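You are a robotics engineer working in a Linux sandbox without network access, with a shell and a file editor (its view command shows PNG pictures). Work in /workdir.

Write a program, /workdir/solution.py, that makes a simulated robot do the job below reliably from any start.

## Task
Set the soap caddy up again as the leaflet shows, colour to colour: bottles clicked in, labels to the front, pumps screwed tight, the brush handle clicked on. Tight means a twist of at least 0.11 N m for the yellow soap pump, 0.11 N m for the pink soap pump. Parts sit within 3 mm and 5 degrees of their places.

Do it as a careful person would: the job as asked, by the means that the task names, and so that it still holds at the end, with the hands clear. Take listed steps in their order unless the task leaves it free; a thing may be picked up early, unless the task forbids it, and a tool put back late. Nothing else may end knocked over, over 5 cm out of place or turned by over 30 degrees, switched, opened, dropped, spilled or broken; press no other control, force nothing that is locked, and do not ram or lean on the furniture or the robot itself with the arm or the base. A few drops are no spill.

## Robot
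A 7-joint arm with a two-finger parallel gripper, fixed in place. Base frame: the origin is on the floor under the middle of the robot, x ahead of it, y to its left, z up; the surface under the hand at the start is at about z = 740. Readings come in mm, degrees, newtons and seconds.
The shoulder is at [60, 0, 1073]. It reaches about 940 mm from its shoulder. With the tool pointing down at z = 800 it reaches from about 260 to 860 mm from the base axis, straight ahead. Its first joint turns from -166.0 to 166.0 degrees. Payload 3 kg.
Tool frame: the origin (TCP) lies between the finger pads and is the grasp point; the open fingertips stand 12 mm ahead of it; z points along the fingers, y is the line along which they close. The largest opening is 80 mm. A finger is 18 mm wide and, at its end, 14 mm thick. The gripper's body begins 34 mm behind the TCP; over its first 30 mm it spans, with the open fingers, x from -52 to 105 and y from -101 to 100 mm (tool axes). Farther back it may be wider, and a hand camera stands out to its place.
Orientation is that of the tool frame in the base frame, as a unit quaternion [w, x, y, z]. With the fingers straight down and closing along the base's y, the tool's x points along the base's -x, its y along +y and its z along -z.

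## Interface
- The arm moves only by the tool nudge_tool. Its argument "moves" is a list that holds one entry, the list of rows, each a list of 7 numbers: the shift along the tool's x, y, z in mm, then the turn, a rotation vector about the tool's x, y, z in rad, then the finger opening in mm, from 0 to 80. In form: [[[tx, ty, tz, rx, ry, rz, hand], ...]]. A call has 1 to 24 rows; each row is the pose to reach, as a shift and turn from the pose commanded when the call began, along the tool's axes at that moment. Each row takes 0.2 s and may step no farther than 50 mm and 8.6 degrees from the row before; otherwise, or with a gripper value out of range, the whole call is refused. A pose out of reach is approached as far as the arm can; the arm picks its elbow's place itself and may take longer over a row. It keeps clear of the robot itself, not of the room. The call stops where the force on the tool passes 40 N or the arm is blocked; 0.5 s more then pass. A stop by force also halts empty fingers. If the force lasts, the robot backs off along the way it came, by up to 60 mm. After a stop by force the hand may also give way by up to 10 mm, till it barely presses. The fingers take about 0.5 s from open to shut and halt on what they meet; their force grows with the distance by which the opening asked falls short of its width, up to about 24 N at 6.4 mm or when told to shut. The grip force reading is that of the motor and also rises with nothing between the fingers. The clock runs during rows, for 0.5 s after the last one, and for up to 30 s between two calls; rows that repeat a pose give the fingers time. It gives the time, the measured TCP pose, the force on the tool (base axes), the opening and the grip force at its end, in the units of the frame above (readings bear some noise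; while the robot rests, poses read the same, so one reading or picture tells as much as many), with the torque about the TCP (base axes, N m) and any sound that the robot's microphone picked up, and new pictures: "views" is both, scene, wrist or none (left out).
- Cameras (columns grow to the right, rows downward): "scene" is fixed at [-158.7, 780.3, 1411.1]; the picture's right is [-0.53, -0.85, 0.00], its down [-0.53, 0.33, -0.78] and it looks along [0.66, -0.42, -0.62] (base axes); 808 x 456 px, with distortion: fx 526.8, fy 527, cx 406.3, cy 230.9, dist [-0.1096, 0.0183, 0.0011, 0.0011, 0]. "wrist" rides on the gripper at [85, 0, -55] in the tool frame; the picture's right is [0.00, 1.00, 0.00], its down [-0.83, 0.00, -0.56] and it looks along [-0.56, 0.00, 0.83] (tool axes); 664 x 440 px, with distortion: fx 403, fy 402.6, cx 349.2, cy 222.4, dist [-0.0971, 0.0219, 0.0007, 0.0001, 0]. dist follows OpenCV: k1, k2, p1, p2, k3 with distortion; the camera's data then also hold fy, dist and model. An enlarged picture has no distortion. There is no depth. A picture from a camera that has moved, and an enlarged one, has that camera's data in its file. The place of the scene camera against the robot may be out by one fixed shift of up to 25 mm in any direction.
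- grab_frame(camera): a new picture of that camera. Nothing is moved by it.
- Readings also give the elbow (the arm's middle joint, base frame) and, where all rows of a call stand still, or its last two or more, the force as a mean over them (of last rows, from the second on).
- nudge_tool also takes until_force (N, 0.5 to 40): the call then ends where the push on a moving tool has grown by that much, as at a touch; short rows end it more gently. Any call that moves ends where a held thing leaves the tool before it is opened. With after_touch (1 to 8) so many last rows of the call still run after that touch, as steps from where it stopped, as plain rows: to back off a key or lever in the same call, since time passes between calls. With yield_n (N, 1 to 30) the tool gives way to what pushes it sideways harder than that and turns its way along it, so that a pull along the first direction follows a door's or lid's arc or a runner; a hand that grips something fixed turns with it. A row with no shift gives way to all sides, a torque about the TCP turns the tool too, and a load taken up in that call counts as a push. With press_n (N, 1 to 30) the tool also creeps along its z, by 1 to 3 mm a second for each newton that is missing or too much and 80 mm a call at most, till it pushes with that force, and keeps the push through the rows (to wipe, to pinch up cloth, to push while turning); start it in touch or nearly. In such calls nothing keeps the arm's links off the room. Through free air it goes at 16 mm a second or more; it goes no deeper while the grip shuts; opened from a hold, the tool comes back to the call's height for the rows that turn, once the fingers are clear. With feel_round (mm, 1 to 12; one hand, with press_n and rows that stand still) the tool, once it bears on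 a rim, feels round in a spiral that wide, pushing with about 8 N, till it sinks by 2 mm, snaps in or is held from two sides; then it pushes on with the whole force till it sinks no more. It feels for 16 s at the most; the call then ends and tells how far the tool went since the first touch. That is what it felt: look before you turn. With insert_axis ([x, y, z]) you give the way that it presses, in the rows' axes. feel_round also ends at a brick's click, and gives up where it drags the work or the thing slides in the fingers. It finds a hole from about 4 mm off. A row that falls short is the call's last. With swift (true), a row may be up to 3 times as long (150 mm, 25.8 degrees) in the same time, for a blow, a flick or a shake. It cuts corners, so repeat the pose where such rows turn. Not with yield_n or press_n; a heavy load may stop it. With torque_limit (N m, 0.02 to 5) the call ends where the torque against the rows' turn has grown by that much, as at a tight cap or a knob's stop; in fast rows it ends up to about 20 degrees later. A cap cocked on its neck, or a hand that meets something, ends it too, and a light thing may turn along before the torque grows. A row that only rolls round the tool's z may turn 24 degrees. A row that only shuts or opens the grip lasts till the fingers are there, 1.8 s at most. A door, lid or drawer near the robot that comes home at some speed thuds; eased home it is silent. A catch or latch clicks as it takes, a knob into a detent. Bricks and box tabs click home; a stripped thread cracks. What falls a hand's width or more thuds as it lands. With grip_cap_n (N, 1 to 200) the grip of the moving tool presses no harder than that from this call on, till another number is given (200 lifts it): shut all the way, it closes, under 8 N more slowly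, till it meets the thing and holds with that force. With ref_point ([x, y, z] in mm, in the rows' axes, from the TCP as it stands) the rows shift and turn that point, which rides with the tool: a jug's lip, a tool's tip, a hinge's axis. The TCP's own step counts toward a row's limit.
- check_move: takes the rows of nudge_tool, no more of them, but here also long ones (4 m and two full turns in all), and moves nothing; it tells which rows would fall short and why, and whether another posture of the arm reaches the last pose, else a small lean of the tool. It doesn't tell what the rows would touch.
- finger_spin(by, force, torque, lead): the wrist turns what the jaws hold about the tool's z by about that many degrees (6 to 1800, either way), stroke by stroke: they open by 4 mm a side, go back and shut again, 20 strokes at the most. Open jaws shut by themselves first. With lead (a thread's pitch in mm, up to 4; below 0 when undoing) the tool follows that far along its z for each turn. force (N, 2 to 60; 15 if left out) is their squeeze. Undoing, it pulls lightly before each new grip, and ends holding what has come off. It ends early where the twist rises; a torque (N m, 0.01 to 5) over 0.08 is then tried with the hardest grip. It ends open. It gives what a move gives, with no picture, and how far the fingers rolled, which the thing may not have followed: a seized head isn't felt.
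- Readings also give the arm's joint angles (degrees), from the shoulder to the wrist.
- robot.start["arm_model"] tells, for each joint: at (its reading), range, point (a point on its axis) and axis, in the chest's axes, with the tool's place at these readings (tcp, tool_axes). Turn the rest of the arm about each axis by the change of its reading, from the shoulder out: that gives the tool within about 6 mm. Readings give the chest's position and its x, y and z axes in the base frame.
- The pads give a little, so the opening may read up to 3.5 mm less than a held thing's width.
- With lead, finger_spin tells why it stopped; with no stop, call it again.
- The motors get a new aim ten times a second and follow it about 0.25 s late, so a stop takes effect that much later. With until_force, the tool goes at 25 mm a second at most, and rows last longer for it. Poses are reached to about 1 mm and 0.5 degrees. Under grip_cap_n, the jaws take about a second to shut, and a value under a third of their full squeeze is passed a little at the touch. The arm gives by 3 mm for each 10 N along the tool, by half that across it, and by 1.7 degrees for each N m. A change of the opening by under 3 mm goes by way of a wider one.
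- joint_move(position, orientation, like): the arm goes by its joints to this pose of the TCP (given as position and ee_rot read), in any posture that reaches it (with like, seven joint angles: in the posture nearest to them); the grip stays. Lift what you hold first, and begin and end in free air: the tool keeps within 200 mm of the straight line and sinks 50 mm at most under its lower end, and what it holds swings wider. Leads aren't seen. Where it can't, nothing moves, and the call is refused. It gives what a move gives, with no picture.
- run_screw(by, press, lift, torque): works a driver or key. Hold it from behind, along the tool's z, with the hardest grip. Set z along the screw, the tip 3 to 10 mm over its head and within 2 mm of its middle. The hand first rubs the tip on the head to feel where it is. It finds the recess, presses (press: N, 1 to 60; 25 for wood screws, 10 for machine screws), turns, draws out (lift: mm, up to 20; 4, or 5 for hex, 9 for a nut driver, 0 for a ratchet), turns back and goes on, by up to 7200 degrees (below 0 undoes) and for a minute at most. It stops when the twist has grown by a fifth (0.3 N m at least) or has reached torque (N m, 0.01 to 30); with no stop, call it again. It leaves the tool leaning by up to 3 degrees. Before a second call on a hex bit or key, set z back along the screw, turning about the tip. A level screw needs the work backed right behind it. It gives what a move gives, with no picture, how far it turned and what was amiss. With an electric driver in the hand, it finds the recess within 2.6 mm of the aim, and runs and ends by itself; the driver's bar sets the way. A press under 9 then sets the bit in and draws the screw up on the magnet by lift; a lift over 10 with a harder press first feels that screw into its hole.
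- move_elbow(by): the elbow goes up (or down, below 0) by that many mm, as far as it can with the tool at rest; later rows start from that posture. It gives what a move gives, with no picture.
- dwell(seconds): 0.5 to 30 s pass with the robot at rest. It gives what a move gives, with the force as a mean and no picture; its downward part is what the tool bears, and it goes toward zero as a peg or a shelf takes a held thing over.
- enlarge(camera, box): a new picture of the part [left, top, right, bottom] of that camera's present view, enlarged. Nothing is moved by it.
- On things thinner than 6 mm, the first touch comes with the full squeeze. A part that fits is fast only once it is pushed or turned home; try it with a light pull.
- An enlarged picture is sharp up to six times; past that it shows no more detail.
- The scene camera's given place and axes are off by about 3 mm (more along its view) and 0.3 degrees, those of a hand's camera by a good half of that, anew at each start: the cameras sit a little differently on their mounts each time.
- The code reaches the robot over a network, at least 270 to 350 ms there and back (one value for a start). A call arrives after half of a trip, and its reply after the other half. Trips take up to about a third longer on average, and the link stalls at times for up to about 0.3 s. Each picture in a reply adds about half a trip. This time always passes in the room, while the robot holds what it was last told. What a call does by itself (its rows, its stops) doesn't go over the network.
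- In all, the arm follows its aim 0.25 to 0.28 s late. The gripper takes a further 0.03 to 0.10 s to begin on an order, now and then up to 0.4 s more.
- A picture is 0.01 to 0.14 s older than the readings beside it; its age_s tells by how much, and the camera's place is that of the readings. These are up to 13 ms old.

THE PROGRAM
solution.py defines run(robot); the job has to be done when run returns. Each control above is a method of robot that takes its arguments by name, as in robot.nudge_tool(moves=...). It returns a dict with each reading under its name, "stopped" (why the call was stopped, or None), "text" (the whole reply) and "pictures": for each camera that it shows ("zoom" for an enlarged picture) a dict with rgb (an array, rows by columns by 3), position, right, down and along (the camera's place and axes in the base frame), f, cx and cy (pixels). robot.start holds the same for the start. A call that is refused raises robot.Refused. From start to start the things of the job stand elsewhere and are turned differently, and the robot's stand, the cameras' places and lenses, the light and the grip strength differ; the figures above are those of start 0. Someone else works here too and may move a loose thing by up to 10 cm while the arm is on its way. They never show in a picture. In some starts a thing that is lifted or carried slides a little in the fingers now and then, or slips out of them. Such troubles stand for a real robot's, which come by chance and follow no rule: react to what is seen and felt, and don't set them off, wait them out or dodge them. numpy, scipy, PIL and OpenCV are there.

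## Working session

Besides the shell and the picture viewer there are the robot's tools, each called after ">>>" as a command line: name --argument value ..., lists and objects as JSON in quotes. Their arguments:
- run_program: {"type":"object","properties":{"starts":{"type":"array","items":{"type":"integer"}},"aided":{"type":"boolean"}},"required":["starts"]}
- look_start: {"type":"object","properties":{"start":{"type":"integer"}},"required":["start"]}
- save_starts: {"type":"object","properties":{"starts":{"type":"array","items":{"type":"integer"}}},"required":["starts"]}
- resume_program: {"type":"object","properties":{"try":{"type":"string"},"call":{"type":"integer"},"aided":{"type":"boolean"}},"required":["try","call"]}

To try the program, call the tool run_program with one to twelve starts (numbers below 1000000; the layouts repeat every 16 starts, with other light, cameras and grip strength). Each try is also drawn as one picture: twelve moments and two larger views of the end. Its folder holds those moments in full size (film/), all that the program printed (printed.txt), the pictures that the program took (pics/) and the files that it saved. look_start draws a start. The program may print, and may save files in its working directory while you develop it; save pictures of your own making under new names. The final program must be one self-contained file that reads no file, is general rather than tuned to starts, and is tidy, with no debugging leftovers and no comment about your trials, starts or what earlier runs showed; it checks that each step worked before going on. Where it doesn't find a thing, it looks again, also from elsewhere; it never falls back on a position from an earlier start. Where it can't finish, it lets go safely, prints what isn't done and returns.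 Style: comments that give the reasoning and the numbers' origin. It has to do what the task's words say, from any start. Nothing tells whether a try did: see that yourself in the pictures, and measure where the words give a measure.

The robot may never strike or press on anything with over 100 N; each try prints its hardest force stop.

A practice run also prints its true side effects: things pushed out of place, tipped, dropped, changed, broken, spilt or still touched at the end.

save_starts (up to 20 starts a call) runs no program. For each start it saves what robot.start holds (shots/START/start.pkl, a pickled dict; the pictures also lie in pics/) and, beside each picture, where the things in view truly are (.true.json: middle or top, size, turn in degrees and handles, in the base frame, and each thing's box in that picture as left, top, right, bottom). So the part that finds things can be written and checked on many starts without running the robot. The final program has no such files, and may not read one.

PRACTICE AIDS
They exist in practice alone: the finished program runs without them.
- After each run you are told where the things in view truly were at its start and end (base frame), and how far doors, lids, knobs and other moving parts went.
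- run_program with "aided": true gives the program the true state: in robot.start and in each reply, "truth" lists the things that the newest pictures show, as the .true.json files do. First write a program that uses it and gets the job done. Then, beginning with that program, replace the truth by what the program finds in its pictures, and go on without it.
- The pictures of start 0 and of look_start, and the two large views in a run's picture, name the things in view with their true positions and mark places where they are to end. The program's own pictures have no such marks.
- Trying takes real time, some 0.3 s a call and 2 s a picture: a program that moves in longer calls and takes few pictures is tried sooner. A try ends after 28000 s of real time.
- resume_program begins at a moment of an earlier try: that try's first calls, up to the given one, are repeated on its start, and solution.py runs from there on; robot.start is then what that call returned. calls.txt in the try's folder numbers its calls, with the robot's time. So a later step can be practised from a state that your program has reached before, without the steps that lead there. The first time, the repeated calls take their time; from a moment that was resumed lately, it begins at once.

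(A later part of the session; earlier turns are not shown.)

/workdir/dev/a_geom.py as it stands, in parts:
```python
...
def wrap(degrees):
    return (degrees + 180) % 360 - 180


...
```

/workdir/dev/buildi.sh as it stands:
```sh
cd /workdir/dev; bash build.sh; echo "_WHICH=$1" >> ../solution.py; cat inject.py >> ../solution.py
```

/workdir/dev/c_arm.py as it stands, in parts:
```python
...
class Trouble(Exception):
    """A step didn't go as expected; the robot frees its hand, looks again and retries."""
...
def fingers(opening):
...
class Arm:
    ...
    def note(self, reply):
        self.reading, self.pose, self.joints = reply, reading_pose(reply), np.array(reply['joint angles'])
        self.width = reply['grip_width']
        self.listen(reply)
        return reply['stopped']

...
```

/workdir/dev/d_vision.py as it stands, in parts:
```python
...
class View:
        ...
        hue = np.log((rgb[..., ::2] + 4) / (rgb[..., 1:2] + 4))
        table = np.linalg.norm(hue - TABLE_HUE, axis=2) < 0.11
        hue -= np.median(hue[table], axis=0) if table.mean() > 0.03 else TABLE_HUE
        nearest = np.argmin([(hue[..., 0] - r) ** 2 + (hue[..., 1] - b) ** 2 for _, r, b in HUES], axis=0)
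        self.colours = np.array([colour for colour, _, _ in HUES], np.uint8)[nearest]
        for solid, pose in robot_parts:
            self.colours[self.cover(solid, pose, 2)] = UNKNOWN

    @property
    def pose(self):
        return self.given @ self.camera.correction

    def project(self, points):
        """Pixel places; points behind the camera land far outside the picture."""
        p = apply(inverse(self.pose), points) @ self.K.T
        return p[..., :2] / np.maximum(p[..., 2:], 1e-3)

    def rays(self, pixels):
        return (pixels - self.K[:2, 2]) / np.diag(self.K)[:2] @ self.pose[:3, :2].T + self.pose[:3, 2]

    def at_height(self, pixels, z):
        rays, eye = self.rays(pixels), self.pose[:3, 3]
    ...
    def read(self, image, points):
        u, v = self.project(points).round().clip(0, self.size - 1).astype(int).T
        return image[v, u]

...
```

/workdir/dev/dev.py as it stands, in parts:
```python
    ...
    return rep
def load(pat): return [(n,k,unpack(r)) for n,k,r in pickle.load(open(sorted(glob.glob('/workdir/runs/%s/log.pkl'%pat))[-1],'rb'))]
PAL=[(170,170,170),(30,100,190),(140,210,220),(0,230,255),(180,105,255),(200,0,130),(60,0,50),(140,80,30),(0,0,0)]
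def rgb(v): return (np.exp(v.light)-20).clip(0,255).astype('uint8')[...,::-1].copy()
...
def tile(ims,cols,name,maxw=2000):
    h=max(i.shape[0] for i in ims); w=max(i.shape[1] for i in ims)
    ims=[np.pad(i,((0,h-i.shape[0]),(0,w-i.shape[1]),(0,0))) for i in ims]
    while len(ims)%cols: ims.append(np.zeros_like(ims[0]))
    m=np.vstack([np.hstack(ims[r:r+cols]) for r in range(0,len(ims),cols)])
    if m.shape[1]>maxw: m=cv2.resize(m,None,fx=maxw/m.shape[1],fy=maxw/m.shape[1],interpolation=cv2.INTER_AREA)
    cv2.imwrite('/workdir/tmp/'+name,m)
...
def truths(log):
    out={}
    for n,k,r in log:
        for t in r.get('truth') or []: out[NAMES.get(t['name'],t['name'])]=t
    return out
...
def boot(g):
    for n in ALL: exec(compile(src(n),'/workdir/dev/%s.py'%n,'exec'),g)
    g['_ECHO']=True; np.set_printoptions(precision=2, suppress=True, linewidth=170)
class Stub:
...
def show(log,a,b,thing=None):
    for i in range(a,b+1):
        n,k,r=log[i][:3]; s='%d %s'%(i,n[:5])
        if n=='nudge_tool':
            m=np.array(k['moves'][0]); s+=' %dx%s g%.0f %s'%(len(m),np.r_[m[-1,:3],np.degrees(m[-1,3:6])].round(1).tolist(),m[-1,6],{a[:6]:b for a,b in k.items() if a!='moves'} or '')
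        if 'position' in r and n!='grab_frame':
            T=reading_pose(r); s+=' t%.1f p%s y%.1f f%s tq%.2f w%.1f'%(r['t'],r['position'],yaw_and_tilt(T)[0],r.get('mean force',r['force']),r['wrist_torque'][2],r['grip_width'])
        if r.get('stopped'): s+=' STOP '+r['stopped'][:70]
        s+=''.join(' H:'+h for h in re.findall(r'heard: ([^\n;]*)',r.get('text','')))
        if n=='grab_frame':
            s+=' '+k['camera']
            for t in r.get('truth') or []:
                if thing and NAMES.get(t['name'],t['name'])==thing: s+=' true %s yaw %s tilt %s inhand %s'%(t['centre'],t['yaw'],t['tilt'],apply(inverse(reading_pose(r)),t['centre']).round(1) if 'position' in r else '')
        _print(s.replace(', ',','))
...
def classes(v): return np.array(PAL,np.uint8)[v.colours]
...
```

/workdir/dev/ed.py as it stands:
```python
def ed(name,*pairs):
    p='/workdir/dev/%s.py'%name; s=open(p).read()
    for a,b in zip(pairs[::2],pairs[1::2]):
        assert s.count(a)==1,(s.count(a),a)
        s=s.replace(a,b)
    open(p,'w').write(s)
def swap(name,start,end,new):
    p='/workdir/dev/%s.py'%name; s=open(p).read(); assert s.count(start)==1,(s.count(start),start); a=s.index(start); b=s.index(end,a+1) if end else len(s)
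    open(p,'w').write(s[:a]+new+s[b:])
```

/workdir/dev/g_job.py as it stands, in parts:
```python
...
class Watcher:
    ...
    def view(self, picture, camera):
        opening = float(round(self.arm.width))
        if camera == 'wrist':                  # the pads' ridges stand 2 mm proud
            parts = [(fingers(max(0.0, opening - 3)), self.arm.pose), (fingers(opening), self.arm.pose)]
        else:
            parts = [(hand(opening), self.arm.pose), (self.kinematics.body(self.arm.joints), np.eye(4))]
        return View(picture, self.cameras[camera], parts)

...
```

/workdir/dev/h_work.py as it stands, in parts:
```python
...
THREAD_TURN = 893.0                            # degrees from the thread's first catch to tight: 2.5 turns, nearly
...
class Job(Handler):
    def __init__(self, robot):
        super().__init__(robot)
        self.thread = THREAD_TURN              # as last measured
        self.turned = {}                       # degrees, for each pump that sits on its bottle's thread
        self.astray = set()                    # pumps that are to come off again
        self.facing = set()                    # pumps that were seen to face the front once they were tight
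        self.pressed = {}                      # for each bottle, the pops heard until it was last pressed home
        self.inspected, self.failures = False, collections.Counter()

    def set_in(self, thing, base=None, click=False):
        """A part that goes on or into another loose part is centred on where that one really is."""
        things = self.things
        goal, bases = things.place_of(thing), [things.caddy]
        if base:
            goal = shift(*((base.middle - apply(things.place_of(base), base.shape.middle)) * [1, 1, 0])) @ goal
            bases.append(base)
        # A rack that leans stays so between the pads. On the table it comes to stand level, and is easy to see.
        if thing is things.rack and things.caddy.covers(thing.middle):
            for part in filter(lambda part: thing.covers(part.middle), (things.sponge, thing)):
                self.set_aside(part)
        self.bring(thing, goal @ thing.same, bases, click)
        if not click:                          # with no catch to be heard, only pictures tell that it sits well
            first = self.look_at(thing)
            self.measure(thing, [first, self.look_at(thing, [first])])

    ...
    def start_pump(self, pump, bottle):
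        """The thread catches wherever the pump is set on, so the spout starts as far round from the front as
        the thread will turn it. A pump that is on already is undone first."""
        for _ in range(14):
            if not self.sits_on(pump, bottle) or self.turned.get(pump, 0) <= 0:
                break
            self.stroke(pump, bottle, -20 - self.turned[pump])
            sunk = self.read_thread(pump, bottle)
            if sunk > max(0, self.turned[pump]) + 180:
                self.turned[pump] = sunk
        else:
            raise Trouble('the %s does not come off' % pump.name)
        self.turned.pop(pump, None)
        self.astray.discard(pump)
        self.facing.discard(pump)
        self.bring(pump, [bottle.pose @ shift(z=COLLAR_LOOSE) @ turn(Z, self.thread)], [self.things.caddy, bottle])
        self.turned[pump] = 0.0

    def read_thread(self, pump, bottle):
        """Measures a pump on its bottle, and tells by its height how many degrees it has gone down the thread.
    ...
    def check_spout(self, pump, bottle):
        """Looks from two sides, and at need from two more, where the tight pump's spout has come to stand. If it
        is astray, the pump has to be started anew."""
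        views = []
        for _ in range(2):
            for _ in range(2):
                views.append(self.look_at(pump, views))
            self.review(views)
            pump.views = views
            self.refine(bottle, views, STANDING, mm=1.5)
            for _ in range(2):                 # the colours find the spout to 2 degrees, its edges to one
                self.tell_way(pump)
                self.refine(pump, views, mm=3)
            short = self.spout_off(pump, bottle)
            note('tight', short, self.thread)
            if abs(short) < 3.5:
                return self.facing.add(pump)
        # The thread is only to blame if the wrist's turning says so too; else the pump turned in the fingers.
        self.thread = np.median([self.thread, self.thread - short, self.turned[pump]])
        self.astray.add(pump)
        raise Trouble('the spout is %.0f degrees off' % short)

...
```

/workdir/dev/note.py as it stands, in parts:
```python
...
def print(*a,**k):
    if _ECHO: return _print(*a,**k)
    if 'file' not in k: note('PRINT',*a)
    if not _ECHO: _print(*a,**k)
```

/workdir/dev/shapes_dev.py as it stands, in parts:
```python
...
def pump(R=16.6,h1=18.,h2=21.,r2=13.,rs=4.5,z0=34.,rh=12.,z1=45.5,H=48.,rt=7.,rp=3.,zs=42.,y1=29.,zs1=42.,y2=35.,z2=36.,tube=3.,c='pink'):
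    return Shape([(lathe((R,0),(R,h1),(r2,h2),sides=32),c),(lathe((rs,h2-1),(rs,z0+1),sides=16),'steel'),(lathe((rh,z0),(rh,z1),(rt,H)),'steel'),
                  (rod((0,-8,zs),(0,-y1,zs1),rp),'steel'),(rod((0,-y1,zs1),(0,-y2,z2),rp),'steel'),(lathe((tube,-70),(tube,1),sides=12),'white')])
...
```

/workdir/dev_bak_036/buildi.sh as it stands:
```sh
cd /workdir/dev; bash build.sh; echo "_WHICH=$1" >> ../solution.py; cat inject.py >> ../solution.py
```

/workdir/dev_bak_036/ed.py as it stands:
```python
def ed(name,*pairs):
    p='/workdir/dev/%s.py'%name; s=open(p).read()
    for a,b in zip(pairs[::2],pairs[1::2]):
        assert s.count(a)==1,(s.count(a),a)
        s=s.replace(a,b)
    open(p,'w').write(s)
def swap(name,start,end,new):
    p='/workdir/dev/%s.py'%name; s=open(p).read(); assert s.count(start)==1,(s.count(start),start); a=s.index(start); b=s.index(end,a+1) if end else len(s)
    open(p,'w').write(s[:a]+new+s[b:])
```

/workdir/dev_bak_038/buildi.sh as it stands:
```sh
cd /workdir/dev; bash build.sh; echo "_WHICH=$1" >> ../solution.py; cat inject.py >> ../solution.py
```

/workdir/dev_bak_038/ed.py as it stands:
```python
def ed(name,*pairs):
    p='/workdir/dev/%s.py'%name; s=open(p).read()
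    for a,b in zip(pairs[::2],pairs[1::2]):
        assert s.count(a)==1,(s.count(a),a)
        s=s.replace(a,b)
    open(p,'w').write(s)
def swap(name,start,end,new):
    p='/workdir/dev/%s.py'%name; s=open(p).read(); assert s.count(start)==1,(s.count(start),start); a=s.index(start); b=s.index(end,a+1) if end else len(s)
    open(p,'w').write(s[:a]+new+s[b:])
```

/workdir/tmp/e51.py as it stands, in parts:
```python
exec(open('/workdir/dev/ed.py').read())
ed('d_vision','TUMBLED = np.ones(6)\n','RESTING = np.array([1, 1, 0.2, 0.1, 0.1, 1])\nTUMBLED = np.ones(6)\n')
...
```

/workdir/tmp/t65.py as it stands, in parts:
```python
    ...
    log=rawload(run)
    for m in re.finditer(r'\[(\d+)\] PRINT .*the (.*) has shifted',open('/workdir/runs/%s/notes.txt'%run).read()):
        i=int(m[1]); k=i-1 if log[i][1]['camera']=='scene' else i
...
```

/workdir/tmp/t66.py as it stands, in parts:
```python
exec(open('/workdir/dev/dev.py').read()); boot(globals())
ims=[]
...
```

>>> run_program --starts '[67,71,76,73,74,78]' --aided true

```text
start 67: the program ran to its end; ended at 1476 s after 639 calls; force stops 0; side effects: none; picture: runs/039_start67/film.png
truly, at the start (base frame, mm): soap caddy middle [414.0, 318.0, 760.0], turned 30.0 degrees; sponge rack middle [292.0, 698.0, 763.0], turned 146.0 degrees; scouring sponge middle [541.0, 111.0, 768.0], turned 138.0 degrees; brush head middle [293.0, 418.0, 763.0], turned -149.0 degrees; dish soap bottle middle [212.0, 619.0, 796.0], turned -135.0 degrees; yellow soap pump middle [661.0, 239.0, 811.0], turned -51.0 degrees; hand soap bottle middle [249.0, 494.0, 796.0], turned -10.0 degrees; pink soap pump middle [695.0, 196.0, 811.0], turned -51.0 degrees; brush handle middle [738.0, 160.0, 806.0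], turned -51.0 degrees; drying stand middle [703.0, 203.0, 781.0], turned -51.0 degrees
truly, at the end (base frame, mm): soap caddy middle [413.0, 317.0, 760.0], turned 31.0 degrees; sponge rack middle [387.0, 302.0, 777.0], turned -150.0 degrees; scouring sponge middle [386.0, 300.0, 786.0], turned 30.0 degrees; brush head middle [457.0, 343.0, 777.0], turned 168.0 degrees; dish soap bottle middle [316.0, 260.0, 810.0], turned 30.0 degrees; yellow soap pump middle [321.0, 251.0, 841.0], turned 31.0 degrees; hand soap bottle middle [511.0, 375.0, 810.0], turned 29.0 degrees; pink soap pump middle [516.0, 366.0, 841.0], turned 30.0 degrees; brush handle middle [457.0, 343.0, 848.0], turned 88.0 degrees; drying stand middle [702.0, 203.0, 781.0], turned -52.0 degrees
pink pump on its bottle: LET FALL at 0.41
pink pump on its bottle: there is no way yet to take the pink pump to its place
pink pump on its bottle: the pink pump is not where it was
brush handle clicked in place: LET FALL at 0.45
brush handle clicked in place: the brush handle has shifted
brush handle clicked in place: the brush handle has shifted
The caddy is set up.
calls 639 cpu 254

start 71: the program ran to its end; ended at 1251 s after 560 calls; force stops 0; side effects: none; picture: runs/039_start71/film.png
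truly, at the start (base frame, mm): soap caddy middle [530.0, 301.0, 760.0], turned -26.0 degrees; sponge rack middle [501.0, 105.0, 763.0], turned -28.0 degrees; scouring sponge middle [846.0, 161.0, 768.0], turned -171.0 degrees; brush head middle [364.0, 602.0, 763.0], turned 0.0 degrees; dish soap bottle middle [286.0, 427.0, 796.0], turned -6.0 degrees; yellow soap pump middle [573.0, 134.0, 772.0], turned 84.0 degrees; hand soap bottle middle [401.0, 480.0, 796.0], turned 79.0 degrees; pink soap pump middle [733.0, 20.0, 811.0], turned -26.0 degrees; brush handle middle [787.0, 5.0, 806.0], turned -26.0 degrees; leaflet middle [710.0, 525.0, 873.0], turned -43.0 degrees; drying stand middle [737.0, 29.0, 781.0], turned -26.0 degrees
truly, at the end (base frame, mm): soap caddy middle [529.0, 301.0, 760.0], turned -26.0 degrees; sponge rack middle [500.0, 316.0, 777.0], turned -26.0 degrees; scouring sponge middle [500.0, 315.0, 786.0], turned -26.0 degrees; brush head middle [573.0, 279.0, 777.0], turned -11.0 degrees; dish soap bottle middle [427.0, 350.0, 810.0], turned -27.0 degrees; yellow soap pump middle [422.0, 342.0, 841.0], turned -28.0 degrees; hand soap bottle middle [630.0, 252.0, 810.0], turned -28.0 degrees; pink soap pump middle [626.0, 243.0, 841.0], turned -25.0 degrees; brush handle middle [573.0, 279.0, 848.0], turned -8.0 degrees; drying stand middle [737.0, 29.0, 781.0], turned -26.0 degrees
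pink pump on its bottle: LET FALL at 0.49
brush handle clicked in place: LET FALL at 0.48
The caddy is set up.
calls 560 cpu 221

start 76: the program ran to its end; ended at 1931 s after 866 calls; force stops 0; side effects: none; picture: runs/039_start76/film.png
truly, at the start (base frame, mm): soap caddy middle [556.0, 387.0, 760.0], turned -87.0 degrees; sponge rack middle [288.0, 603.0, 763.0], turned 130.0 degrees; scouring sponge middle [459.0, 211.0, 768.0], turned -76.0 degrees; brush head middle [235.0, 478.0, 763.0], turned 141.0 degrees; dish soap bottle middle [390.0, 778.0, 796.0], turned -171.0 degrees; yellow soap pump middle [729.0, 265.0, 811.0], turned -42.0 degrees; hand soap bottle middle [409.0, 541.0, 796.0], turned -51.0 degrees; pink soap pump middle [770.0, 228.0, 811.0], turned -42.0 degrees; brush handle middle [818.0, 199.0, 806.0], turned -42.0 degrees
truly, at the end (base frame, mm): soap caddy middle [557.0, 387.0, 760.0], turned -86.0 degrees; sponge rack middle [556.0, 418.0, 777.0], turned 93.0 degrees; scouring sponge middle [555.0, 418.0, 786.0], turned -86.0 degrees; brush head middle [561.0, 337.0, 777.0], turned 104.0 degrees; dish soap bottle middle [550.0, 500.0, 810.0], turned -88.0 degrees; yellow soap pump middle [540.0, 500.0, 841.0], turned -89.0 degrees; hand soap bottle middle [564.0, 274.0, 810.0], turned -87.0 degrees; pink soap pump middle [554.0, 274.0, 841.0], turned -87.0 degrees; brush handle middle [561.0, 337.0, 848.0], turned 79.0 degrees; drying stand middle [777.0, 237.0, 781.0], turned -42.0 degrees
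pink pump on its bottle: LET FALL at 0.21
pink pump facing the front: the spout is -14 degrees off
pink pump facing the front: the spout is 11 degrees off
brush handle clicked in place: LET FALL at 0.32
brush handle clicked in place: there is no way yet to take the brush handle to its place
brush handle clicked in place: the brush handle is not where it was
The caddy is set up.
calls 866 cpu 225

start 73: the program ran to its end; ended at 1358 s after 612 calls; force stops 0; side effects: none; picture: runs/039_start73/film.png
truly, at the start (base frame, mm): soap caddy middle [607.0, 467.0, 760.0], turned -35.0 degrees; sponge rack middle [367.0, 482.0, 763.0], turned 149.0 degrees; scouring sponge middle [541.0, 241.0, 768.0], turned 29.0 degrees; brush head middle [322.0, 582.0, 763.0], turned 85.0 degrees; dish soap bottle middle [368.0, 718.0, 796.0], turned 61.0 degrees; yellow soap pump middle [788.0, 266.0, 811.0], turned -26.0 degrees; hand soap bottle middle [403.0, 629.0, 796.0], turned -111.0 degrees; pink soap pump middle [837.0, 242.0, 811.0], turned -26.0 degrees; brush handle middle [891.0, 227.0, 806.0], turned -26.0 degrees
truly, at the end (base frame, mm): soap caddy middle [607.0, 467.0, 760.0], turned -35.0 degrees; sponge rack middle [581.0, 486.0, 777.0], turned 145.0 degrees; scouring sponge middle [582.0, 485.0, 786.0], turned -35.0 degrees; brush head middle [649.0, 439.0, 777.0], turned -6.0 degrees; dish soap bottle middle [515.0, 532.0, 810.0], turned -36.0 degrees; yellow soap pump middle [509.0, 524.0, 841.0], turned -36.0 degrees; hand soap bottle middle [699.0, 402.0, 810.0], turned -36.0 degrees; pink soap pump middle [693.0, 394.0, 841.0], turned -39.0 degrees; brush handle middle [833.0, 417.0, 752.0], turned -17.0 degrees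; leaflet middle [728.0, 705.0, 873.0], turned -58.0 degrees; drying stand middle [842.0, 251.0, 781.0], turned -26.0 degrees
pink pump on its bottle: LET FALL at 0.29
pink pump facing the front: the spout is 7 degrees off
brush handle clicked in place: LET FALL at 0.39
brush handle clicked in place: there is no way yet to take the brush handle to its place
brush handle clicked in place: there is no way yet to take the brush handle to its place
brush handle clicked in place: there is no way yet to take the brush handle to its place
brush handle clicked in place: there is no way yet to take the brush handle to its place
brush handle clicked in place: there is no way yet to take the brush handle to its place
brush handle clicked in place: there is no way yet to take the brush handle to its place
brush handle clicked in place: there is no way yet to take the brush handle to its place
brush handle clicked in place: there is no way yet to take the brush handle to its place
Not done: brush handle clicked in place, the result checked
calls 612 cpu 194

start 74: the program ran to its end; ended at 1348 s after 603 calls; force stops 0; side effects: none; picture: runs/039_start74/film.png
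truly, at the start (base frame, mm): soap caddy middle [539.0, 383.0, 760.0], turned -160.0 degrees; sponge rack middle [237.0, 569.0, 763.0], turned -121.0 degrees; scouring sponge middle [475.0, 140.0, 768.0], turned -40.0 degrees; brush head middle [279.0, 351.0, 763.0], turned -29.0 degrees; dish soap bottle middle [264.0, 755.0, 796.0], turned -64.0 degrees; yellow soap pump middle [618.0, 202.0, 811.0], turned -72.0 degrees; hand soap bottle middle [378.0, 500.0, 796.0], turned -179.0 degrees; pink soap pump middle [635.0, 150.0, 811.0], turned -72.0 degrees; brush handle middle [662.0, 101.0, 806.0], turned -72.0 degrees
truly, at the end (base frame, mm): soap caddy middle [539.0, 382.0, 760.0], turned -160.0 degrees; sponge rack middle [567.0, 393.0, 777.0], turned -159.0 degrees; scouring sponge middle [567.0, 393.0, 786.0], turned -159.0 degrees; brush head middle [493.0, 364.0, 777.0], turned -52.0 degrees; dish soap bottle middle [645.0, 422.0, 810.0], turned -160.0 degrees; yellow soap pump middle [641.0, 431.0, 841.0], turned -160.0 degrees; hand soap bottle middle [433.0, 343.0, 810.0], turned -159.0 degrees; pink soap pump middle [429.0, 352.0, 841.0], turned -158.0 degrees; brush handle middle [493.0, 364.0, 848.0], turned -146.0 degrees; leaflet middle [671.0, 656.0, 873.0], turned -44.0 degrees; drying stand middle [645.0, 153.0, 781.0], turned -72.0 degrees
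pink pump on its bottle: LET FALL at 0.23
pink pump on its bottle: the pink pump is not where it was
brush handle clicked in place: LET FALL at 0.32
brush handle clicked in place: there is no way yet to take the brush handle to its place
brush handle clicked in place: moved: brush handle
The caddy is set up.
calls 603 cpu 267

start 78: the program ran to its end; ended at 1520 s after 674 calls; force stops 0; side effects: none; picture: runs/039_start78/film.png
truly, at the start (base frame, mm): soap caddy middle [563.0, 352.0, 760.0], turned -34.0 degrees; sponge rack middle [309.0, 403.0, 763.0], turned -153.0 degrees; scouring sponge middle [597.0, 21.0, 768.0], turned -51.0 degrees; brush head middle [449.0, 233.0, 763.0], turned 83.0 degrees; dish soap bottle middle [277.0, 533.0, 796.0], turned -128.0 degrees; yellow soap pump middle [778.0, 254.0, 811.0], turned -72.0 degrees; hand soap bottle middle [422.0, 587.0, 796.0], turned 119.0 degrees; pink soap pump middle [795.0, 201.0, 811.0], turned -72.0 degrees; brush handle middle [821.0, 152.0, 806.0], turned -72.0 degrees
truly, at the end (base frame, mm): soap caddy middle [563.0, 352.0, 760.0], turned -34.0 degrees; sponge rack middle [537.0, 369.0, 777.0], turned 146.0 degrees; scouring sponge middle [537.0, 369.0, 786.0], turned -33.0 degrees; brush head middle [606.0, 324.0, 777.0], turned 79.0 degrees; dish soap bottle middle [470.0, 415.0, 810.0], turned -35.0 degrees; yellow soap pump middle [464.0, 407.0, 841.0], turned -34.0 degrees; hand soap bottle middle [657.0, 289.0, 810.0], turned -36.0 degrees; pink soap pump middle [651.0, 280.0, 841.0], turned -34.0 degrees; brush handle middle [606.0, 324.0, 848.0], turned 146.0 degrees; leaflet middle [666.0, 584.0, 873.0], turned -42.0 degrees
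yellow pump facing the front: the spout is 4 degrees off
pink pump on its bottle: LET FALL at 0.21
brush handle clicked in place: LET FALL at 0.30
The caddy is set up.
calls 674 cpu 255
```

```bash
cd /workdir; export OMP_NUM_THREADS=1 OPENBLAS_NUM_THREADS=1
cat > tmp/t67.py <<'EOF'
exec(open('/workdir/dev/dev.py').read()); boot(globals())
rows=[]
for d in sorted(glob.glob('/workdir/runs/03[3-9]_*')):
    L=open(d+'/notes.txt').read().split('\n'); log=None; cur=None
    for l in L:
        m=re.match(r'\[(\d+)\] seat (\w+ pump) high (\S+) \[(\S+), (\S+)\]',l)
        if m: cur=dict(i=int(m[1]),name=m[2],high=float(m[3]),strokes=[])
        m=re.match(r'\[(\d+)\] stroke (\S+) (\S+)',l)
        if m and cur and float(m[2])>0: cur['strokes'].append((int(m[1]),float(m[3])))
        m=re.match(r'\[(\d+)\] tight (\S+) (\S+)',l)
        if m and cur and cur['strokes']:
            log=log or pickle.load(open(d+'/log.pkl','rb')); n=cur['name']; b=n.split()[0]+' bottle'
            def rel(i):
                t=truths(log[max(0,i-3):i+1]); return (t[n]['yaw'],t[b]['yaw'],t[n]['tilt']) if n in t and b in t else (np.nan,)*3
            s0=cur['strokes'][0]; a=rel(cur['i']); k=next(j for j in range(s0[0],0,-1) if log[j][0]=='nudge_tool' and log[j][1]['moves'][0][-1][6]==0 and len(log[j][1]['moves'][0])==1 and not any(log[j][1]['moves'][0][0][:6]))
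            c=rel(k); e=rel(s0[0]); z=rel(int(m[1]))
            rows.append((abs(float(m[2])),'%s %s short %.0f turned %.0f | set %.0f regrip %+.0f slip1 %+.0f end %.0f true thread %.0f tilt %s high %.1f'%(d[-11:].replace('_start',':')[-6:],n[0],float(m[2]),cur['strokes'][-1][1],wrap(a[0]-a[1]-float(m[3])),wrap(c[0]-a[0]),wrap(e[0]-c[0]+s0[1]),wrap(z[0]-z[1]),893+wrap((a[0]-a[1])-(z[0]-z[1])-893),a[2],cur['high']))); cur=None
rows.sort(reverse=True); _print(len(rows)); _print('\n'.join(r for _,r in rows[:19]+rows[-4:]))
EOF
python tmp/t67.py
```

```text
88
034:49 p short 17 turned 889 | set 3 regrip +0 slip1 +0 end 17 true thread 891 tilt 0 high 0.3
039:76 p short -14 turned 901 | set -8 regrip +0 slip1 -1 end -15 true thread 900 tilt 0 high 0.4
034:49 p short -12 turned 892 | set -12 regrip +0 slip1 -0 end -13 true thread 893 tilt 0 high -0.0
033:45 p short -12 turned 898 | set -2 regrip +1 slip1 +0 end -1 true thread 891 tilt 0 high -0.2
033:45 p short -12 turned 914 | set 1 regrip +0 slip1 +0 end -2 true thread 901 tilt 0 high -0.8
033:32 p short -12 turned 893 | set -12 regrip +0 slip1 -1 end -13 true thread 893 tilt 0 high -0.1
039:76 p short 11 turned 889 | set 1 regrip +0 slip1 -1 end 10 true thread 892 tilt 0 high -0.7
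033:45 p short 9 turned 901 | set 0 regrip +0 slip1 +0 end 8 true thread 895 tilt 1 high 0.3
038:69 y short 8 turned 896 | set 14 regrip -2 slip1 +0 end 8 true thread 898 tilt 0 high 0.7
038:76 y short -7 turned 903 | set 0 regrip +0 slip1 +0 end -7 true thread 899 tilt 0 high -0.1
038:76 y short 6 turned 897 | set 1 regrip +0 slip1 +0 end 7 true thread 894 tilt 0 high 0.2
039:73 p short 6 turned 890 | set 4 regrip +0 slip1 -0 end 6 true thread 891 tilt 1 high 0.1
036:69 y short -5 turned 903 | set 1 regrip +0 slip1 -1 end -6 true thread 899 tilt 2 high -0.2
038:76 p short 5 turned 892 | set -1 regrip +0 slip1 +0 end 4 true thread 892 tilt 0 high -0.3
034:49 p short -4 turned 894 | set 1 regrip +0 slip1 +1 end -4 true thread 893 tilt 0 high 2.5
039:78 y short 4 turned 893 | set 0 regrip +0 slip1 -0 end 3 true thread 890 tilt 0 high -0.3
033:34 y short -4 turned 897 | set 0 regrip +0 slip1 -1 end -5 true thread 897 tilt 0 high -0.1
037:67 y short -4 turned 896 | set -1 regrip -1 slip1 +1 end -4 true thread 895 tilt 0 high 0.8
039:71 p short 3 turned 886 | set 0 regrip +0 slip1 -1 end 3 true thread 890 tilt 0 high -0.2
033:38 p short 0 turned 894 | set -1 regrip +0 slip1 +0 end -1 true thread 892 tilt 0 high 0.2
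033:45 y short 0 turned 894 | set 0 regrip +0 slip1 -0 end 1 true thread 891 tilt 0 high -0.6
034:59 p short 0 turned 892 | set 0 regrip +1 slip1 -0 end 0 true thread 892 tilt 0 high 0.1
038:76 p short -0 turned 895 | set -0 regrip +0 slip1 +0 end -1 true thread 893 tilt 0 high -0.7
```

```bash
cd /workdir; export OMP_NUM_THREADS=1 OPENBLAS_NUM_THREADS=1
cat > tmp/e52.py <<'EOF'
exec(open('/workdir/dev/ed.py').read())
ed('h_work','''        self.thread = THREAD_TURN              # as last measured
''','''        self.threads = [THREAD_TURN] * 2       # and then each turning that made a pump tight
''','''    def set_in(self, thing''','''    @property
    def thread(self):
        """Now and then a thread catches some degrees late, so a single measurement mustn't count."""
        return np.median(self.threads)

    def set_in(self, thing''',
'''        # The thread is only to blame if the wrist's turning says so too; else the pump turned in the fingers.
        self.thread = np.median([self.thread, self.thread - short, self.turned[pump]])
''','',
'''            sunk = self.read_thread(pump, bottle)
            if sunk < (THREAD_TURN if tight else min(self.turned[pump], THREAD_TURN)) - 350:
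                self.astray.add(pump)
                raise Trouble('the %s does not follow its thread' % pump.name)
            if tight:
                pump.fast = True
                return
''','''            sunk, turned = self.read_thread(pump, bottle), self.turned[pump]
            # One picture tells the height to 3 mm, or a whole turn; the wrist's count is the finer check.
            if sunk < min(turned, THREAD_TURN) - 450 or tight and turned < THREAD_TURN - 90:
                self.astray.add(pump)
                raise Trouble('the %s does not follow its thread' % pump.name)
            if tight:
                pump.fast = True
                return self.threads.append(turned)
''')
EOF
python tmp/e52.py;  bash dev/buildi.sh "['rack','sponge','brush head','yellow bottle']"; python - <<'EOF'
import re,glob,numpy as np
v=[]
for d in sorted(glob.glob('/workdir/runs/03[3-9]_*')):
    v+=[float(x) for x in re.findall(r'stroke \S+ (\S+) True',open(d+'/notes.txt').read())]
v=np.array(v); print(len(v),np.percentile(v,[0,5,25,50,75,95,100]))
EOF
```

```text
89 [886.35  889.248 892.15  893.88  896.28  903.164 914.25 ]
```

>>> run_program --starts '[80,81,82,84,86,91]' --aided true

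```text
start 80: the program ran to its end; ended at 1514 s after 720 calls; force stops 0; side effects: none; picture: runs/040_start80/film.png
truly, at the start (base frame, mm): soap caddy middle [565.0, 379.0, 760.0], turned -144.0 degrees; sponge rack middle [469.0, 534.0, 763.0], turned 162.0 degrees; scouring sponge middle [546.0, 200.0, 768.0], turned -149.0 degrees; brush head middle [332.0, 747.0, 763.0], turned -2.0 degrees; dish soap bottle middle [336.0, 571.0, 796.0], turned 39.0 degrees; yellow soap pump middle [733.0, 341.0, 811.0], turned -70.0 degrees; hand soap bottle middle [404.0, 610.0, 796.0], turned 44.0 degrees; pink soap pump middle [752.0, 289.0, 811.0], turned -70.0 degrees; brush handle middle [781.0, 241.0, 806.0], turned -70.0 degrees
truly, at the end (base frame, mm): soap caddy middle [565.0, 379.0, 760.0], turned -144.0 degrees; sponge rack middle [589.0, 397.0, 777.0], turned -144.0 degrees; scouring sponge middle [588.0, 396.0, 786.0], turned -144.0 degrees; brush head middle [525.0, 349.0, 777.0], turned -86.0 degrees; dish soap bottle middle [657.0, 445.0, 810.0], turned -143.0 degrees; yellow soap pump middle [651.0, 453.0, 841.0], turned -144.0 degrees; hand soap bottle middle [473.0, 313.0, 810.0], turned -146.0 degrees; pink soap pump middle [467.0, 321.0, 841.0], turned -144.0 degrees; brush handle middle [525.0, 349.0, 848.0], turned -53.0 degrees; drying stand middle [762.0, 293.0, 781.0], turned -70.0 degrees
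rack in place: LET FALL at 0.84
sponge in place: LET FALL at 0.63
sponge in place: the sponge has shifted
brush head in place: LET FALL at 0.55
yellow bottle clicked in place: LET FALL at 0.87
yellow bottle clicked in place: the thing slipped out of the fingers
yellow bottle clicked in place: the yellow bottle is not where it was
yellow bottle clicked in place: the thing slipped out of the fingers
pink bottle clicked in place: the thing slipped out of the fingers
The caddy is set up.
calls 720 cpu 232

start 81: the program ran to its end; ended at 1469 s after 719 calls; force stops 0; side effects: none; picture: runs/040_start81/film.png
truly, at the start (base frame, mm): soap caddy middle [495.0, 371.0, 760.0], turned -41.0 degrees; sponge rack middle [302.0, 379.0, 763.0], turned -15.0 degrees; scouring sponge middle [596.0, 45.0, 768.0], turned 133.0 degrees; brush head middle [542.0, 479.0, 763.0], turned 162.0 degrees; dish soap bottle middle [182.0, 681.0, 796.0], turned 8.0 degrees; yellow soap pump middle [719.0, 277.0, 811.0], turned 57.0 degrees; hand soap bottle middle [321.0, 516.0, 796.0], turned 12.0 degrees; pink soap pump middle [778.0, 221.0, 811.0], turned -38.0 degrees; brush handle middle [828.0, 195.0, 806.0], turned -38.0 degrees; drying stand middle [785.0, 229.0, 781.0], turned -38.0 degrees
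truly, at the end (base frame, mm): soap caddy middle [495.0, 371.0, 760.0], turned -41.0 degrees; sponge rack middle [472.0, 392.0, 777.0], turned -41.0 degrees; scouring sponge middle [472.0, 393.0, 786.0], turned -41.0 degrees; brush head middle [531.0, 339.0, 777.0], turned 108.0 degrees; dish soap bottle middle [410.0, 446.0, 810.0], turned -41.0 degrees; yellow soap pump middle [404.0, 438.0, 841.0], turned -39.0 degrees; hand soap bottle middle [579.0, 296.0, 810.0], turned -42.0 degrees; pink soap pump middle [573.0, 289.0, 841.0], turned -41.0 degrees; brush handle middle [531.0, 339.0, 848.0], turned -14.0 degrees; leaflet middle [670.0, 569.0, 873.0], turned -48.0 degrees
rack in place: LET FALL at 0.94
sponge in place: LET FALL at 0.55
sponge in place: the sponge is not where it was
brush head in place: LET FALL at 0.37
yellow bottle clicked in place: LET FALL at 0.53
yellow bottle still clicked in: the yellow bottle is not where it was
The caddy is set up.
calls 719 cpu 204

start 82: the program ran to its end; ended at 1455 s after 663 calls; force stops 0; side effects: none; picture: runs/040_start82/film.png
truly, at the start (base frame, mm): soap caddy middle [494.0, 249.0, 760.0], turned 32.0 degrees; sponge rack middle [299.0, 453.0, 763.0], turned 139.0 degrees; scouring sponge middle [656.0, 50.0, 768.0], turned 59.0 degrees; brush head middle [487.0, 425.0, 763.0], turned 10.0 degrees; dish soap bottle middle [276.0, 627.0, 796.0], turned -70.0 degrees; yellow soap pump middle [713.0, 225.0, 811.0], turned -69.0 degrees; hand soap bottle middle [383.0, 371.0, 796.0], turned -11.0 degrees; pink soap pump middle [733.0, 173.0, 811.0], turned -69.0 degrees; brush handle middle [762.0, 126.0, 806.0], turned -69.0 degrees; leaflet middle [743.0, 472.0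, 873.0], turned -40.0 degrees
truly, at the end (base frame, mm): soap caddy middle [494.0, 250.0, 760.0], turned 32.0 degrees; sponge rack middle [467.0, 233.0, 777.0], turned -148.0 degrees; scouring sponge middle [468.0, 233.0, 786.0], turned 32.0 degrees; brush head middle [538.0, 276.0, 777.0], turned -58.0 degrees; dish soap bottle middle [398.0, 190.0, 810.0], turned 31.0 degrees; yellow soap pump middle [404.0, 181.0, 841.0], turned 34.0 degrees; hand soap bottle middle [590.0, 310.0, 810.0], turned 31.0 degrees; pink soap pump middle [595.0, 301.0, 841.0], turned 31.0 degrees; brush handle middle [538.0, 276.0, 848.0], turned -47.0 degrees; drying stand middle [742.0, 177.0, 781.0], turned -69.0 degrees
rack in place: LET FALL at 0.19
sponge in place: LET FALL at 0.48
brush head in place: LET FALL at 0.54
brush head in place: the brush head is not where it was
brush head in place: moved: brush head
brush head in place: LET FALL at 0.45
brush head in place: the arm did not arrive: stopped in row 4: the arm was blocked (hand on something outside); the commanded pose is now the measured one
putting the brush head back: there is no clear way for the brush head
putting the brush head back: there is no clear way for the brush head
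putting the brush head back: there is no clear way for the brush head
putting the brush head back: there is no clear way for the brush head
putting the brush head back: there is no clear way for the brush head
brush head in place: moved: brush head
The caddy is set up.
calls 663 cpu 298

start 84: the program ran to its end; ended at 919 s after 438 calls; force stops 0; side effects: none; picture: runs/040_start84/film.png
truly, at the start (base frame, mm): soap caddy middle [452.0, 476.0, 760.0], turned -97.0 degrees; sponge rack middle [192.0, 563.0, 763.0], turned 74.0 degrees; scouring sponge middle [608.0, 196.0, 768.0], turned 24.0 degrees; brush head middle [157.0, 685.0, 763.0], turned -61.0 degrees; dish soap bottle middle [302.0, 837.0, 796.0], turned 83.0 degrees; yellow soap pump middle [620.0, 340.0, 811.0], turned -13.0 degrees; hand soap bottle middle [389.0, 736.0, 796.0], turned -150.0 degrees; pink soap pump middle [673.0, 328.0, 811.0], turned -13.0 degrees; brush handle middle [729.0, 326.0, 806.0], turned -13.0 degrees
truly, at the end (base frame, mm): soap caddy middle [452.0, 476.0, 760.0], turned -97.0 degrees; sponge rack middle [456.0, 508.0, 777.0], turned 84.0 degrees; scouring sponge middle [455.0, 508.0, 786.0], turned -96.0 degrees; brush head middle [446.0, 427.0, 777.0], turned 159.0 degrees; dish soap bottle middle [359.0, 678.0, 767.0], turned 57.0 degrees; yellow soap pump middle [620.0, 340.0, 811.0], turned -13.0 degrees; hand soap bottle middle [391.0, 739.0, 796.0], turned -147.0 degrees; pink soap pump middle [673.0, 328.0, 811.0], turned -13.0 degrees; brush handle middle [729.0, 326.0, 806.0], turned -13.0 degrees; leaflet middle [704.0, 719.0, 873.0], turned -44.0 degrees; drying stand middle [676.0, 338.0, 781.0], turned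 -13.0 degrees
rack in place: LET FALL at 0.16
sponge in place: LET FALL at 0.25
brush head in place: LET FALL at 0.29
brush head in place: there is no way yet to take the brush head to its place
brush head in place: the brush head is not where it was
yellow bottle clicked in place: LET FALL at 0.49
yellow bottle found: it does not show which way the yellow bottle faces
yellow bottle clicked in place: it does not show which way the yellow bottle faces
yellow bottle clicked in place: it does not show which way the yellow bottle faces
yellow bottle clicked in place: it does not show which way the yellow bottle faces
yellow bottle clicked in place: it does not show which way the yellow bottle faces
yellow bottle clicked in place: it does not show which way the yellow bottle faces
yellow bottle clicked in place: it does not show which way the yellow bottle faces
yellow bottle clicked in place: it does not show which way the yellow bottle faces
yellow bottle clicked in place: it does not show which way the yellow bottle faces
Not done: yellow bottle clicked in place, pink bottle clicked in place, yellow pump on its bottle, yellow pump tight, yellow pump facing the front, pink pump on its bottle, pink pump tight, pink pump facing the front, yellow bottle still clicked in, pink bottle still clicked in, brush handle clicked in place, the result checked
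calls 438 cpu 287

start 86: the program ran to its end; ended at 17 s after 10 calls; force stops 0; side effects: none; picture: runs/040_start86/film.png
truly, at the start (base frame, mm): soap caddy middle [560.0, 293.0, 760.0], turned 60.0 degrees; sponge rack middle [449.0, 567.0, 763.0], turned 118.0 degrees; scouring sponge middle [631.0, 57.0, 768.0], turned 130.0 degrees; brush head middle [404.0, 352.0, 763.0], turned 95.0 degrees; dish soap bottle middle [226.0, 604.0, 796.0], turned -55.0 degrees; yellow soap pump middle [683.0, 103.0, 811.0], turned -34.0 degrees; hand soap bottle middle [327.0, 536.0, 796.0], turned -10.0 degrees; pink soap pump middle [728.0, 73.0, 811.0], turned -34.0 degrees; brush handle middle [779.0, 50.0, 806.0], turned -34.0 degrees
truly, at the end (base frame, mm): soap caddy middle [560.0, 293.0, 760.0], turned 60.0 degrees; sponge rack middle [449.0, 567.0, 763.0], turned 118.0 degrees; scouring sponge middle [631.0, 57.0, 768.0], turned 130.0 degrees; brush head middle [404.0, 352.0, 763.0], turned 95.0 degrees; dish soap bottle middle [226.0, 604.0, 796.0], turned -55.0 degrees; yellow soap pump middle [683.0, 103.0, 811.0], turned -34.0 degrees; hand soap bottle middle [327.0, 536.0, 796.0], turned -10.0 degrees; pink soap pump middle [728.0, 73.0, 811.0], turned -34.0 degrees; brush handle middle [779.0, 50.0, 806.0], turned -34.0 degrees
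the table looked over: the table is not in view
the table looked over: the table is not in view
the table looked over: the table is not in view
the table looked over: the table is not in view
the table looked over: the table is not in view
the table looked over: the table is not in view
the table looked over: the table is not in view
the table looked over: the table is not in view
the table looked over: the table is not in view
Not done: the table looked over, leaflet found, caddy found, yellow bottle found, pink bottle found, sponge found, drying stand found, yellow pump found, pink pump found, brush handle found, brush head found, rack found, rack in place, sponge in place, brush head in place, yellow bottle clicked in place, pink bottle clicked in place, yellow pump on its bottle, yellow pump tight, yellow pump facing the front, pink pump on its bottle, pink pump tight, pink pump facing the front, yellow bottle still clicked in, pink bottle still clicked in, brush handle clicked in place, the result checked
calls 10 cpu 6

start 91: the program ran to its end; ended at 1313 s after 617 calls; force stops 0; side effects: none; picture: runs/040_start91/film.png
truly, at the start (base frame, mm): soap caddy middle [606.0, 410.0, 760.0], turned -37.0 degrees; sponge rack middle [209.0, 587.0, 763.0], turned 171.0 degrees; scouring sponge middle [599.0, 253.0, 768.0], turned -52.0 degrees; brush head middle [396.0, 442.0, 763.0], turned 102.0 degrees; dish soap bottle middle [407.0, 780.0, 796.0], turned 77.0 degrees; yellow soap pump middle [728.0, 149.0, 811.0], turned -57.0 degrees; hand soap bottle middle [507.0, 622.0, 796.0], turned 96.0 degrees; pink soap pump middle [758.0, 102.0, 811.0], turned -57.0 degrees; brush handle middle [796.0, 62.0, 806.0], turned -57.0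 degrees
truly, at the end (base frame, mm): soap caddy middle [606.0, 410.0, 760.0], turned -37.0 degrees; sponge rack middle [582.0, 429.0, 777.0], turned 143.0 degrees; scouring sponge middle [582.0, 429.0, 786.0], turned -37.0 degrees; brush head middle [645.0, 379.0, 777.0], turned -39.0 degrees; dish soap bottle middle [515.0, 478.0, 810.0], turned -39.0 degrees; yellow soap pump middle [510.0, 470.0, 841.0], turned -35.0 degrees; hand soap bottle middle [696.0, 342.0, 810.0], turned -38.0 degrees; pink soap pump middle [689.0, 334.0, 841.0], turned -41.0 degrees; brush handle middle [645.0, 379.0, 848.0], turned -36.0 degrees; leaflet middle [816.0, 575.0, 873.0], turned -36.0 degrees; drying stand middle [766.0, 108.0, 781.0], turned -57.0 degrees
rack in place: LET FALL at 0.50
sponge in place: LET FALL at 0.25
brush head in place: LET FALL at 0.74
brush head in place: the brush head is not where it was
yellow bottle clicked in place: LET FALL at 0.25
The caddy is set up.
calls 617 cpu 243
```

```bash
cd /workdir; export OMP_NUM_THREADS=1 OPENBLAS_NUM_THREADS=1; sed -n '1,19p;31,175p' dev/d_vision.py; ls shots | wc -l; ls shots | tr '\n' ' '
cat > tmp/t68.py <<'EOF'
exec(open('/workdir/dev/dev.py').read()); boot(globals())
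log=load('040_start86'); J=Job(Stub(log[0][2])); ims=[rgb(J.first_view),classes(J.first_view)]; k=0
for n,a,r in log[1:]:
    if 'position' in r: J.arm.note(r)
    if n=='grab_frame' and k<2: v=J.view(r['pictures']['wrist'],'wrist'); ims+=[rgb(v),classes(v)]; k+=1
_print([n for n,a,r in log]); tile(ims,2,'a.png',1300)
EOF
python tmp/t68.py
```

```text
# ---------------------------------------------------------------------------
# Seeing: colours say roughly where a thing is, its edges say exactly
# ---------------------------------------------------------------------------

# Hues as (log red/green, log blue/green), counted from the blue table's, which takes out a camera's cast.
TABLE_HUE = np.array([-0.19, 0.19])
HUES = [(BLUE, 0, 0), (BLUE, -0.05, 0.06), (GREY, 0.13, -0.13), (GREY, 0.2, -0.2), (BRISTLE, 0.22, -0.4),
        (WOOD, 0.37, -0.44), (WOOD, 0.44, -0.62), (YELLOW, 0.29, -0.68), (YELLOW, 0.37, -1.0),
        (PINK, 0.44, -0.08), (PINK, 0.66, 0), (PURPLE, 0.42, 0.42), (DARK, 0.24, 0.19)]

# What a pixel's colour (column) says for a surface of some colour (row) being there. Kindred colours,
# and the colours that steel mirrors, count neither way.
AGREEMENT = np.full((UNKNOWN + 1, UNKNOWN + 1), -0.6, np.float32)
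AGREEMENT[:, BLUE], AGREEMENT[:, UNKNOWN] = -1, 0
for _a, _b in ((WOOD, BRISTLE), (WOOD, YELLOW), (BRISTLE, YELLOW), (BRISTLE, GREY), (PURPLE, DARK)):
    AGREEMENT[_a, _b] = AGREEMENT[_b, _a] = 0
AGREEMENT[range(BLUE), range(BLUE)] = 1

class Camera:
    """Keeps the correction of a camera's given place, and how far off that is said to be."""

    def __init__(self, mm, degrees):
        self.correction, self.doubt = np.eye(4), np.repeat([mm, np.radians(degrees)], 3)


class View:
    """A picture without distortion, its pixels sorted by colour, and the robot's parts that are in it."""

    def __init__(self, picture, camera, robot_parts):
        self.camera, self.robot_parts = camera, robot_parts
        self.given = shift(*picture['position'])
        self.given[:3, :3] = Rotation.from_matrix(np.c_[picture['right'], picture['down'], picture['along']]).as_matrix()
        self.f = picture['f']
        self.K = np.array([[self.f, 0, picture['cx']], [0, picture.get('fy', self.f), picture['cy']], [0, 0, 1]])
        rgb = cv2.undistort(picture['rgb'].astype(np.float32), self.K, np.array(picture.get('dist', [0.0] * 5)))
        rgb = cv2.GaussianBlur(rgb, (0, 0), 0.7)
        self.size = np.array(rgb.shape[1::-1])
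        self.light = np.log(rgb + 20)          # so that an edge counts alike in light and shade
        hue = np.log((rgb[..., ::2] + 4) / (rgb[..., 1:2] + 4))
        table = np.linalg.norm(hue - TABLE_HUE, axis=2) < 0.11
        hue -= np.median(hue[table], axis=0) if table.mean() > 0.03 else TABLE_HUE
        nearest = np.argmin([(hue[..., 0] - r) ** 2 + (hue[..., 1] - b) ** 2 for _, r, b in HUES], axis=0)
        self.colours = np.array([colour for colour, _, _ in HUES], np.uint8)[nearest]
        for solid, pose in robot_parts:
            self.colours[self.cover(solid, pose, 2)] = UNKNOWN

    @property
    def pose(self):
        return self.given @ self.camera.correction

    def project(self, points):
        """Pixel places; points behind the camera land far outside the picture."""
        p = apply(inverse(self.pose), points) @ self.K.T
        return p[..., :2] / np.maximum(p[..., 2:], 1e-3)

    def rays(self, pixels):
        return (pixels - self.K[:2, 2]) / np.diag(self.K)[:2] @ self.pose[:3, :2].T + self.pose[:3, 2]

    def at_height(self, pixels, z):
        rays, eye = self.rays(pixels), self.pose[:3, 3]
        return eye + rays * ((z - eye[2]) / np.minimum(rays[..., 2], -0.02))[..., None]

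    def cover(self, solid, pose, grow):
        """The pixels that a solid covers, and so many more all round."""
        mask = np.zeros(self.size[::-1], np.uint8)
        for hull in solid.hulls:
            corners = apply(pose, hull.points[hull.vertices])
            corners = corners[apply(inverse(self.pose), corners)[:, 2] > 10]
            if len(corners) > 2:
                cv2.fillConvexPoly(mask, cv2.convexHull(self.project(corners).round().astype(np.int32)), 1)
        return cv2.dilate(mask, np.ones((2 * grow + 1,) * 2, np.uint8)) > 0

    def shows(self, points, others):
        """Which points are in the picture and not behind the robot or one of the other things."""
        pixels = self.project(points)
        shown = ((pixels > 3) & (pixels < self.size - 4)).all(1)
        for solid, pose in self.robot_parts + [(other.shape, other.pose) for other in others]:
            back = inverse(pose)
            shown[shown] = ~solid.hides(apply(back, points[shown]), apply(back, self.pose[:3, 3]), grow=0.4)
        return shown

    def read(self, image, points):
        u, v = self.project(points).round().clip(0, self.size - 1).astype(int).T
        return image[v, u]

    def colours_at(self, points, others):
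        return np.where(self.shows(points, others), self.read(self.colours, points), UNKNOWN)

    def broad_grey(self, points, mm):
        """Which points lie on a patch of grey that is over so many mm wide, at their distance."""
        size = int(mm * self.f / np.linalg.norm(points[0] - self.pose[:3, 3])) + 2
        disc = cv2.getStructuringElement(cv2.MORPH_ELLIPSE, (size, size))
        return self.read(cv2.morphologyEx((self.colours == GREY).astype(np.uint8), cv2.MORPH_OPEN, disc), points) > 0

    def unexplained(self, others, table):
        """The colours, with UNKNOWN wherever the other things account for them or the room begins."""
        colours = self.colours.copy()
        for other in others:
            alike = np.isin(colours, other.shape.colours) | (other.printed & (colours != BLUE))
            colours[alike & self.cover(other.shape, other.pose, 2)] = UNKNOWN
        if table is not None:
            grid = np.dstack(np.meshgrid(*(np.arange(2, n, 4) for n in self.size)))
            outside = (~table.holds(self.at_height(grid, TABLE))).astype(np.uint8)
            colours[cv2.resize(outside, tuple(self.size), interpolation=cv2.INTER_NEAREST) > 0] = UNKNOWN
        colours[[0, -1]] = colours[:, [0, -1]] = UNKNOWN
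        return colours


class TableTop:
    """The part of the table that some views show, on a grid of 5 mm."""
    CELL, HALF = 5, 300

    def __init__(self, views):
        x = (np.arange(2 * self.HALF) - self.HALF) * self.CELL
        self.points = np.dstack([*np.meshgrid(x, x, indexing='ij'), np.full((len(x),) * 2, TABLE)])
        blue = np.zeros(self.points.shape[:2], np.uint8)
        for view in views:
            u, v = view.project(self.points).clip(-9, 9999).astype(np.float32).transpose(2, 0, 1)
            blue |= cv2.remap((view.colours == BLUE).astype(np.uint8), u, v, cv2.INTER_NEAREST)
        blue = cv2.morphologyEx(blue, cv2.MORPH_OPEN, np.ones((5, 5), np.uint8))
        outlines = cv2.findContours(blue, cv2.RETR_EXTERNAL, cv2.CHAIN_APPROX_SIMPLE)[0]
        if not outlines:
            raise Trouble('the table is not in view')
        self.seen = blue > 0
        self.inside = cv2.fillConvexPoly(np.zeros_like(blue), cv2.convexHull(max(outlines, key=cv2.contourArea)), 1)
        self.to_edge = cv2.distanceTransform(self.inside, cv2.DIST_L2, 3) * self.CELL

    def holds(self, points, margin=0):
        i = (points[..., :2] / self.CELL + self.HALF + 0.5).clip(0, 2 * self.HALF - 1).astype(int)
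        return self.to_edge[i[..., 0], i[..., 1]] > margin


class Marks:
    """Points on a shape, and a halo of points 5 mm round it, each weighted by how much it shows from each
    direction. A pose scores near 1 where the points have the shape's colours and the halo has not."""

    def __init__(self, shape, count=260):
        pick = np.linspace(0, len(shape.skin) - 1, count).astype(int)
        skin, normals, colours = shape.skin[pick], shape.skin_normal[pick], shape.skin_colour[pick]
        halo, weights = skin + (5 + shape.radius / 25) * normals, []
        for d in DIRECTIONS:
            eye = shape.middle + 20 * shape.radius * d
            facing = np.maximum(normals @ d, 0) * ~shape.hides(skin + 0.5 * normals, eye)
            beside = ~shape.hides(halo + 3 * shape.radius * unit(halo - eye), eye, grow=2)
            weights.append(np.r_[facing, beside * 0.6 * facing.sum() / max(1, beside.sum())])
        self.weights = (np.array(weights) / np.array(weights)[:, :count].sum(1).mean()).astype(np.float32)
        self.points = np.c_[np.vstack([skin, halo]), np.ones(2 * count)].T.astype(np.float32)
        self.says = np.vstack([AGREEMENT[colours], -np.maximum(AGREEMENT[colours], 0)]).ravel()
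        self.rows = np.arange(2 * count) * AGREEMENT.shape[1]

    def score(self, poses, view, colours):
        seen = inverse(view.pose) @ poses
        p = (view.K @ seen[:, :3]).astype(np.float32) @ self.points
        depth = np.maximum(p[:, 2], 1e-3)
        u, v = ((p[:, i] / depth + 0.5).clip(0, view.size[i] - 1).astype(np.int32) for i in (0, 1))
        to_eye = -np.einsum('nji,nj->ni', seen[:, :3, :3], seen[:, :3, 3])
        weights = self.weights[(to_eye @ DIRECTIONS.T).argmax(1)]
        return (weights * self.says[self.rows + colours[v, u]]).sum(1)


class Evidence:
    """What some views say of one thing, given where the others are."""
16
0 1 10 11 12 13 14 15 2 3 4 5 6 7 8 9 ['start', 'nudge_tool', 'nudge_tool', 'nudge_tool', 'nudge_tool', 'nudge_tool', 'nudge_tool', 'nudge_tool', 'nudge_tool', 'nudge_tool', 'nudge_tool']
```

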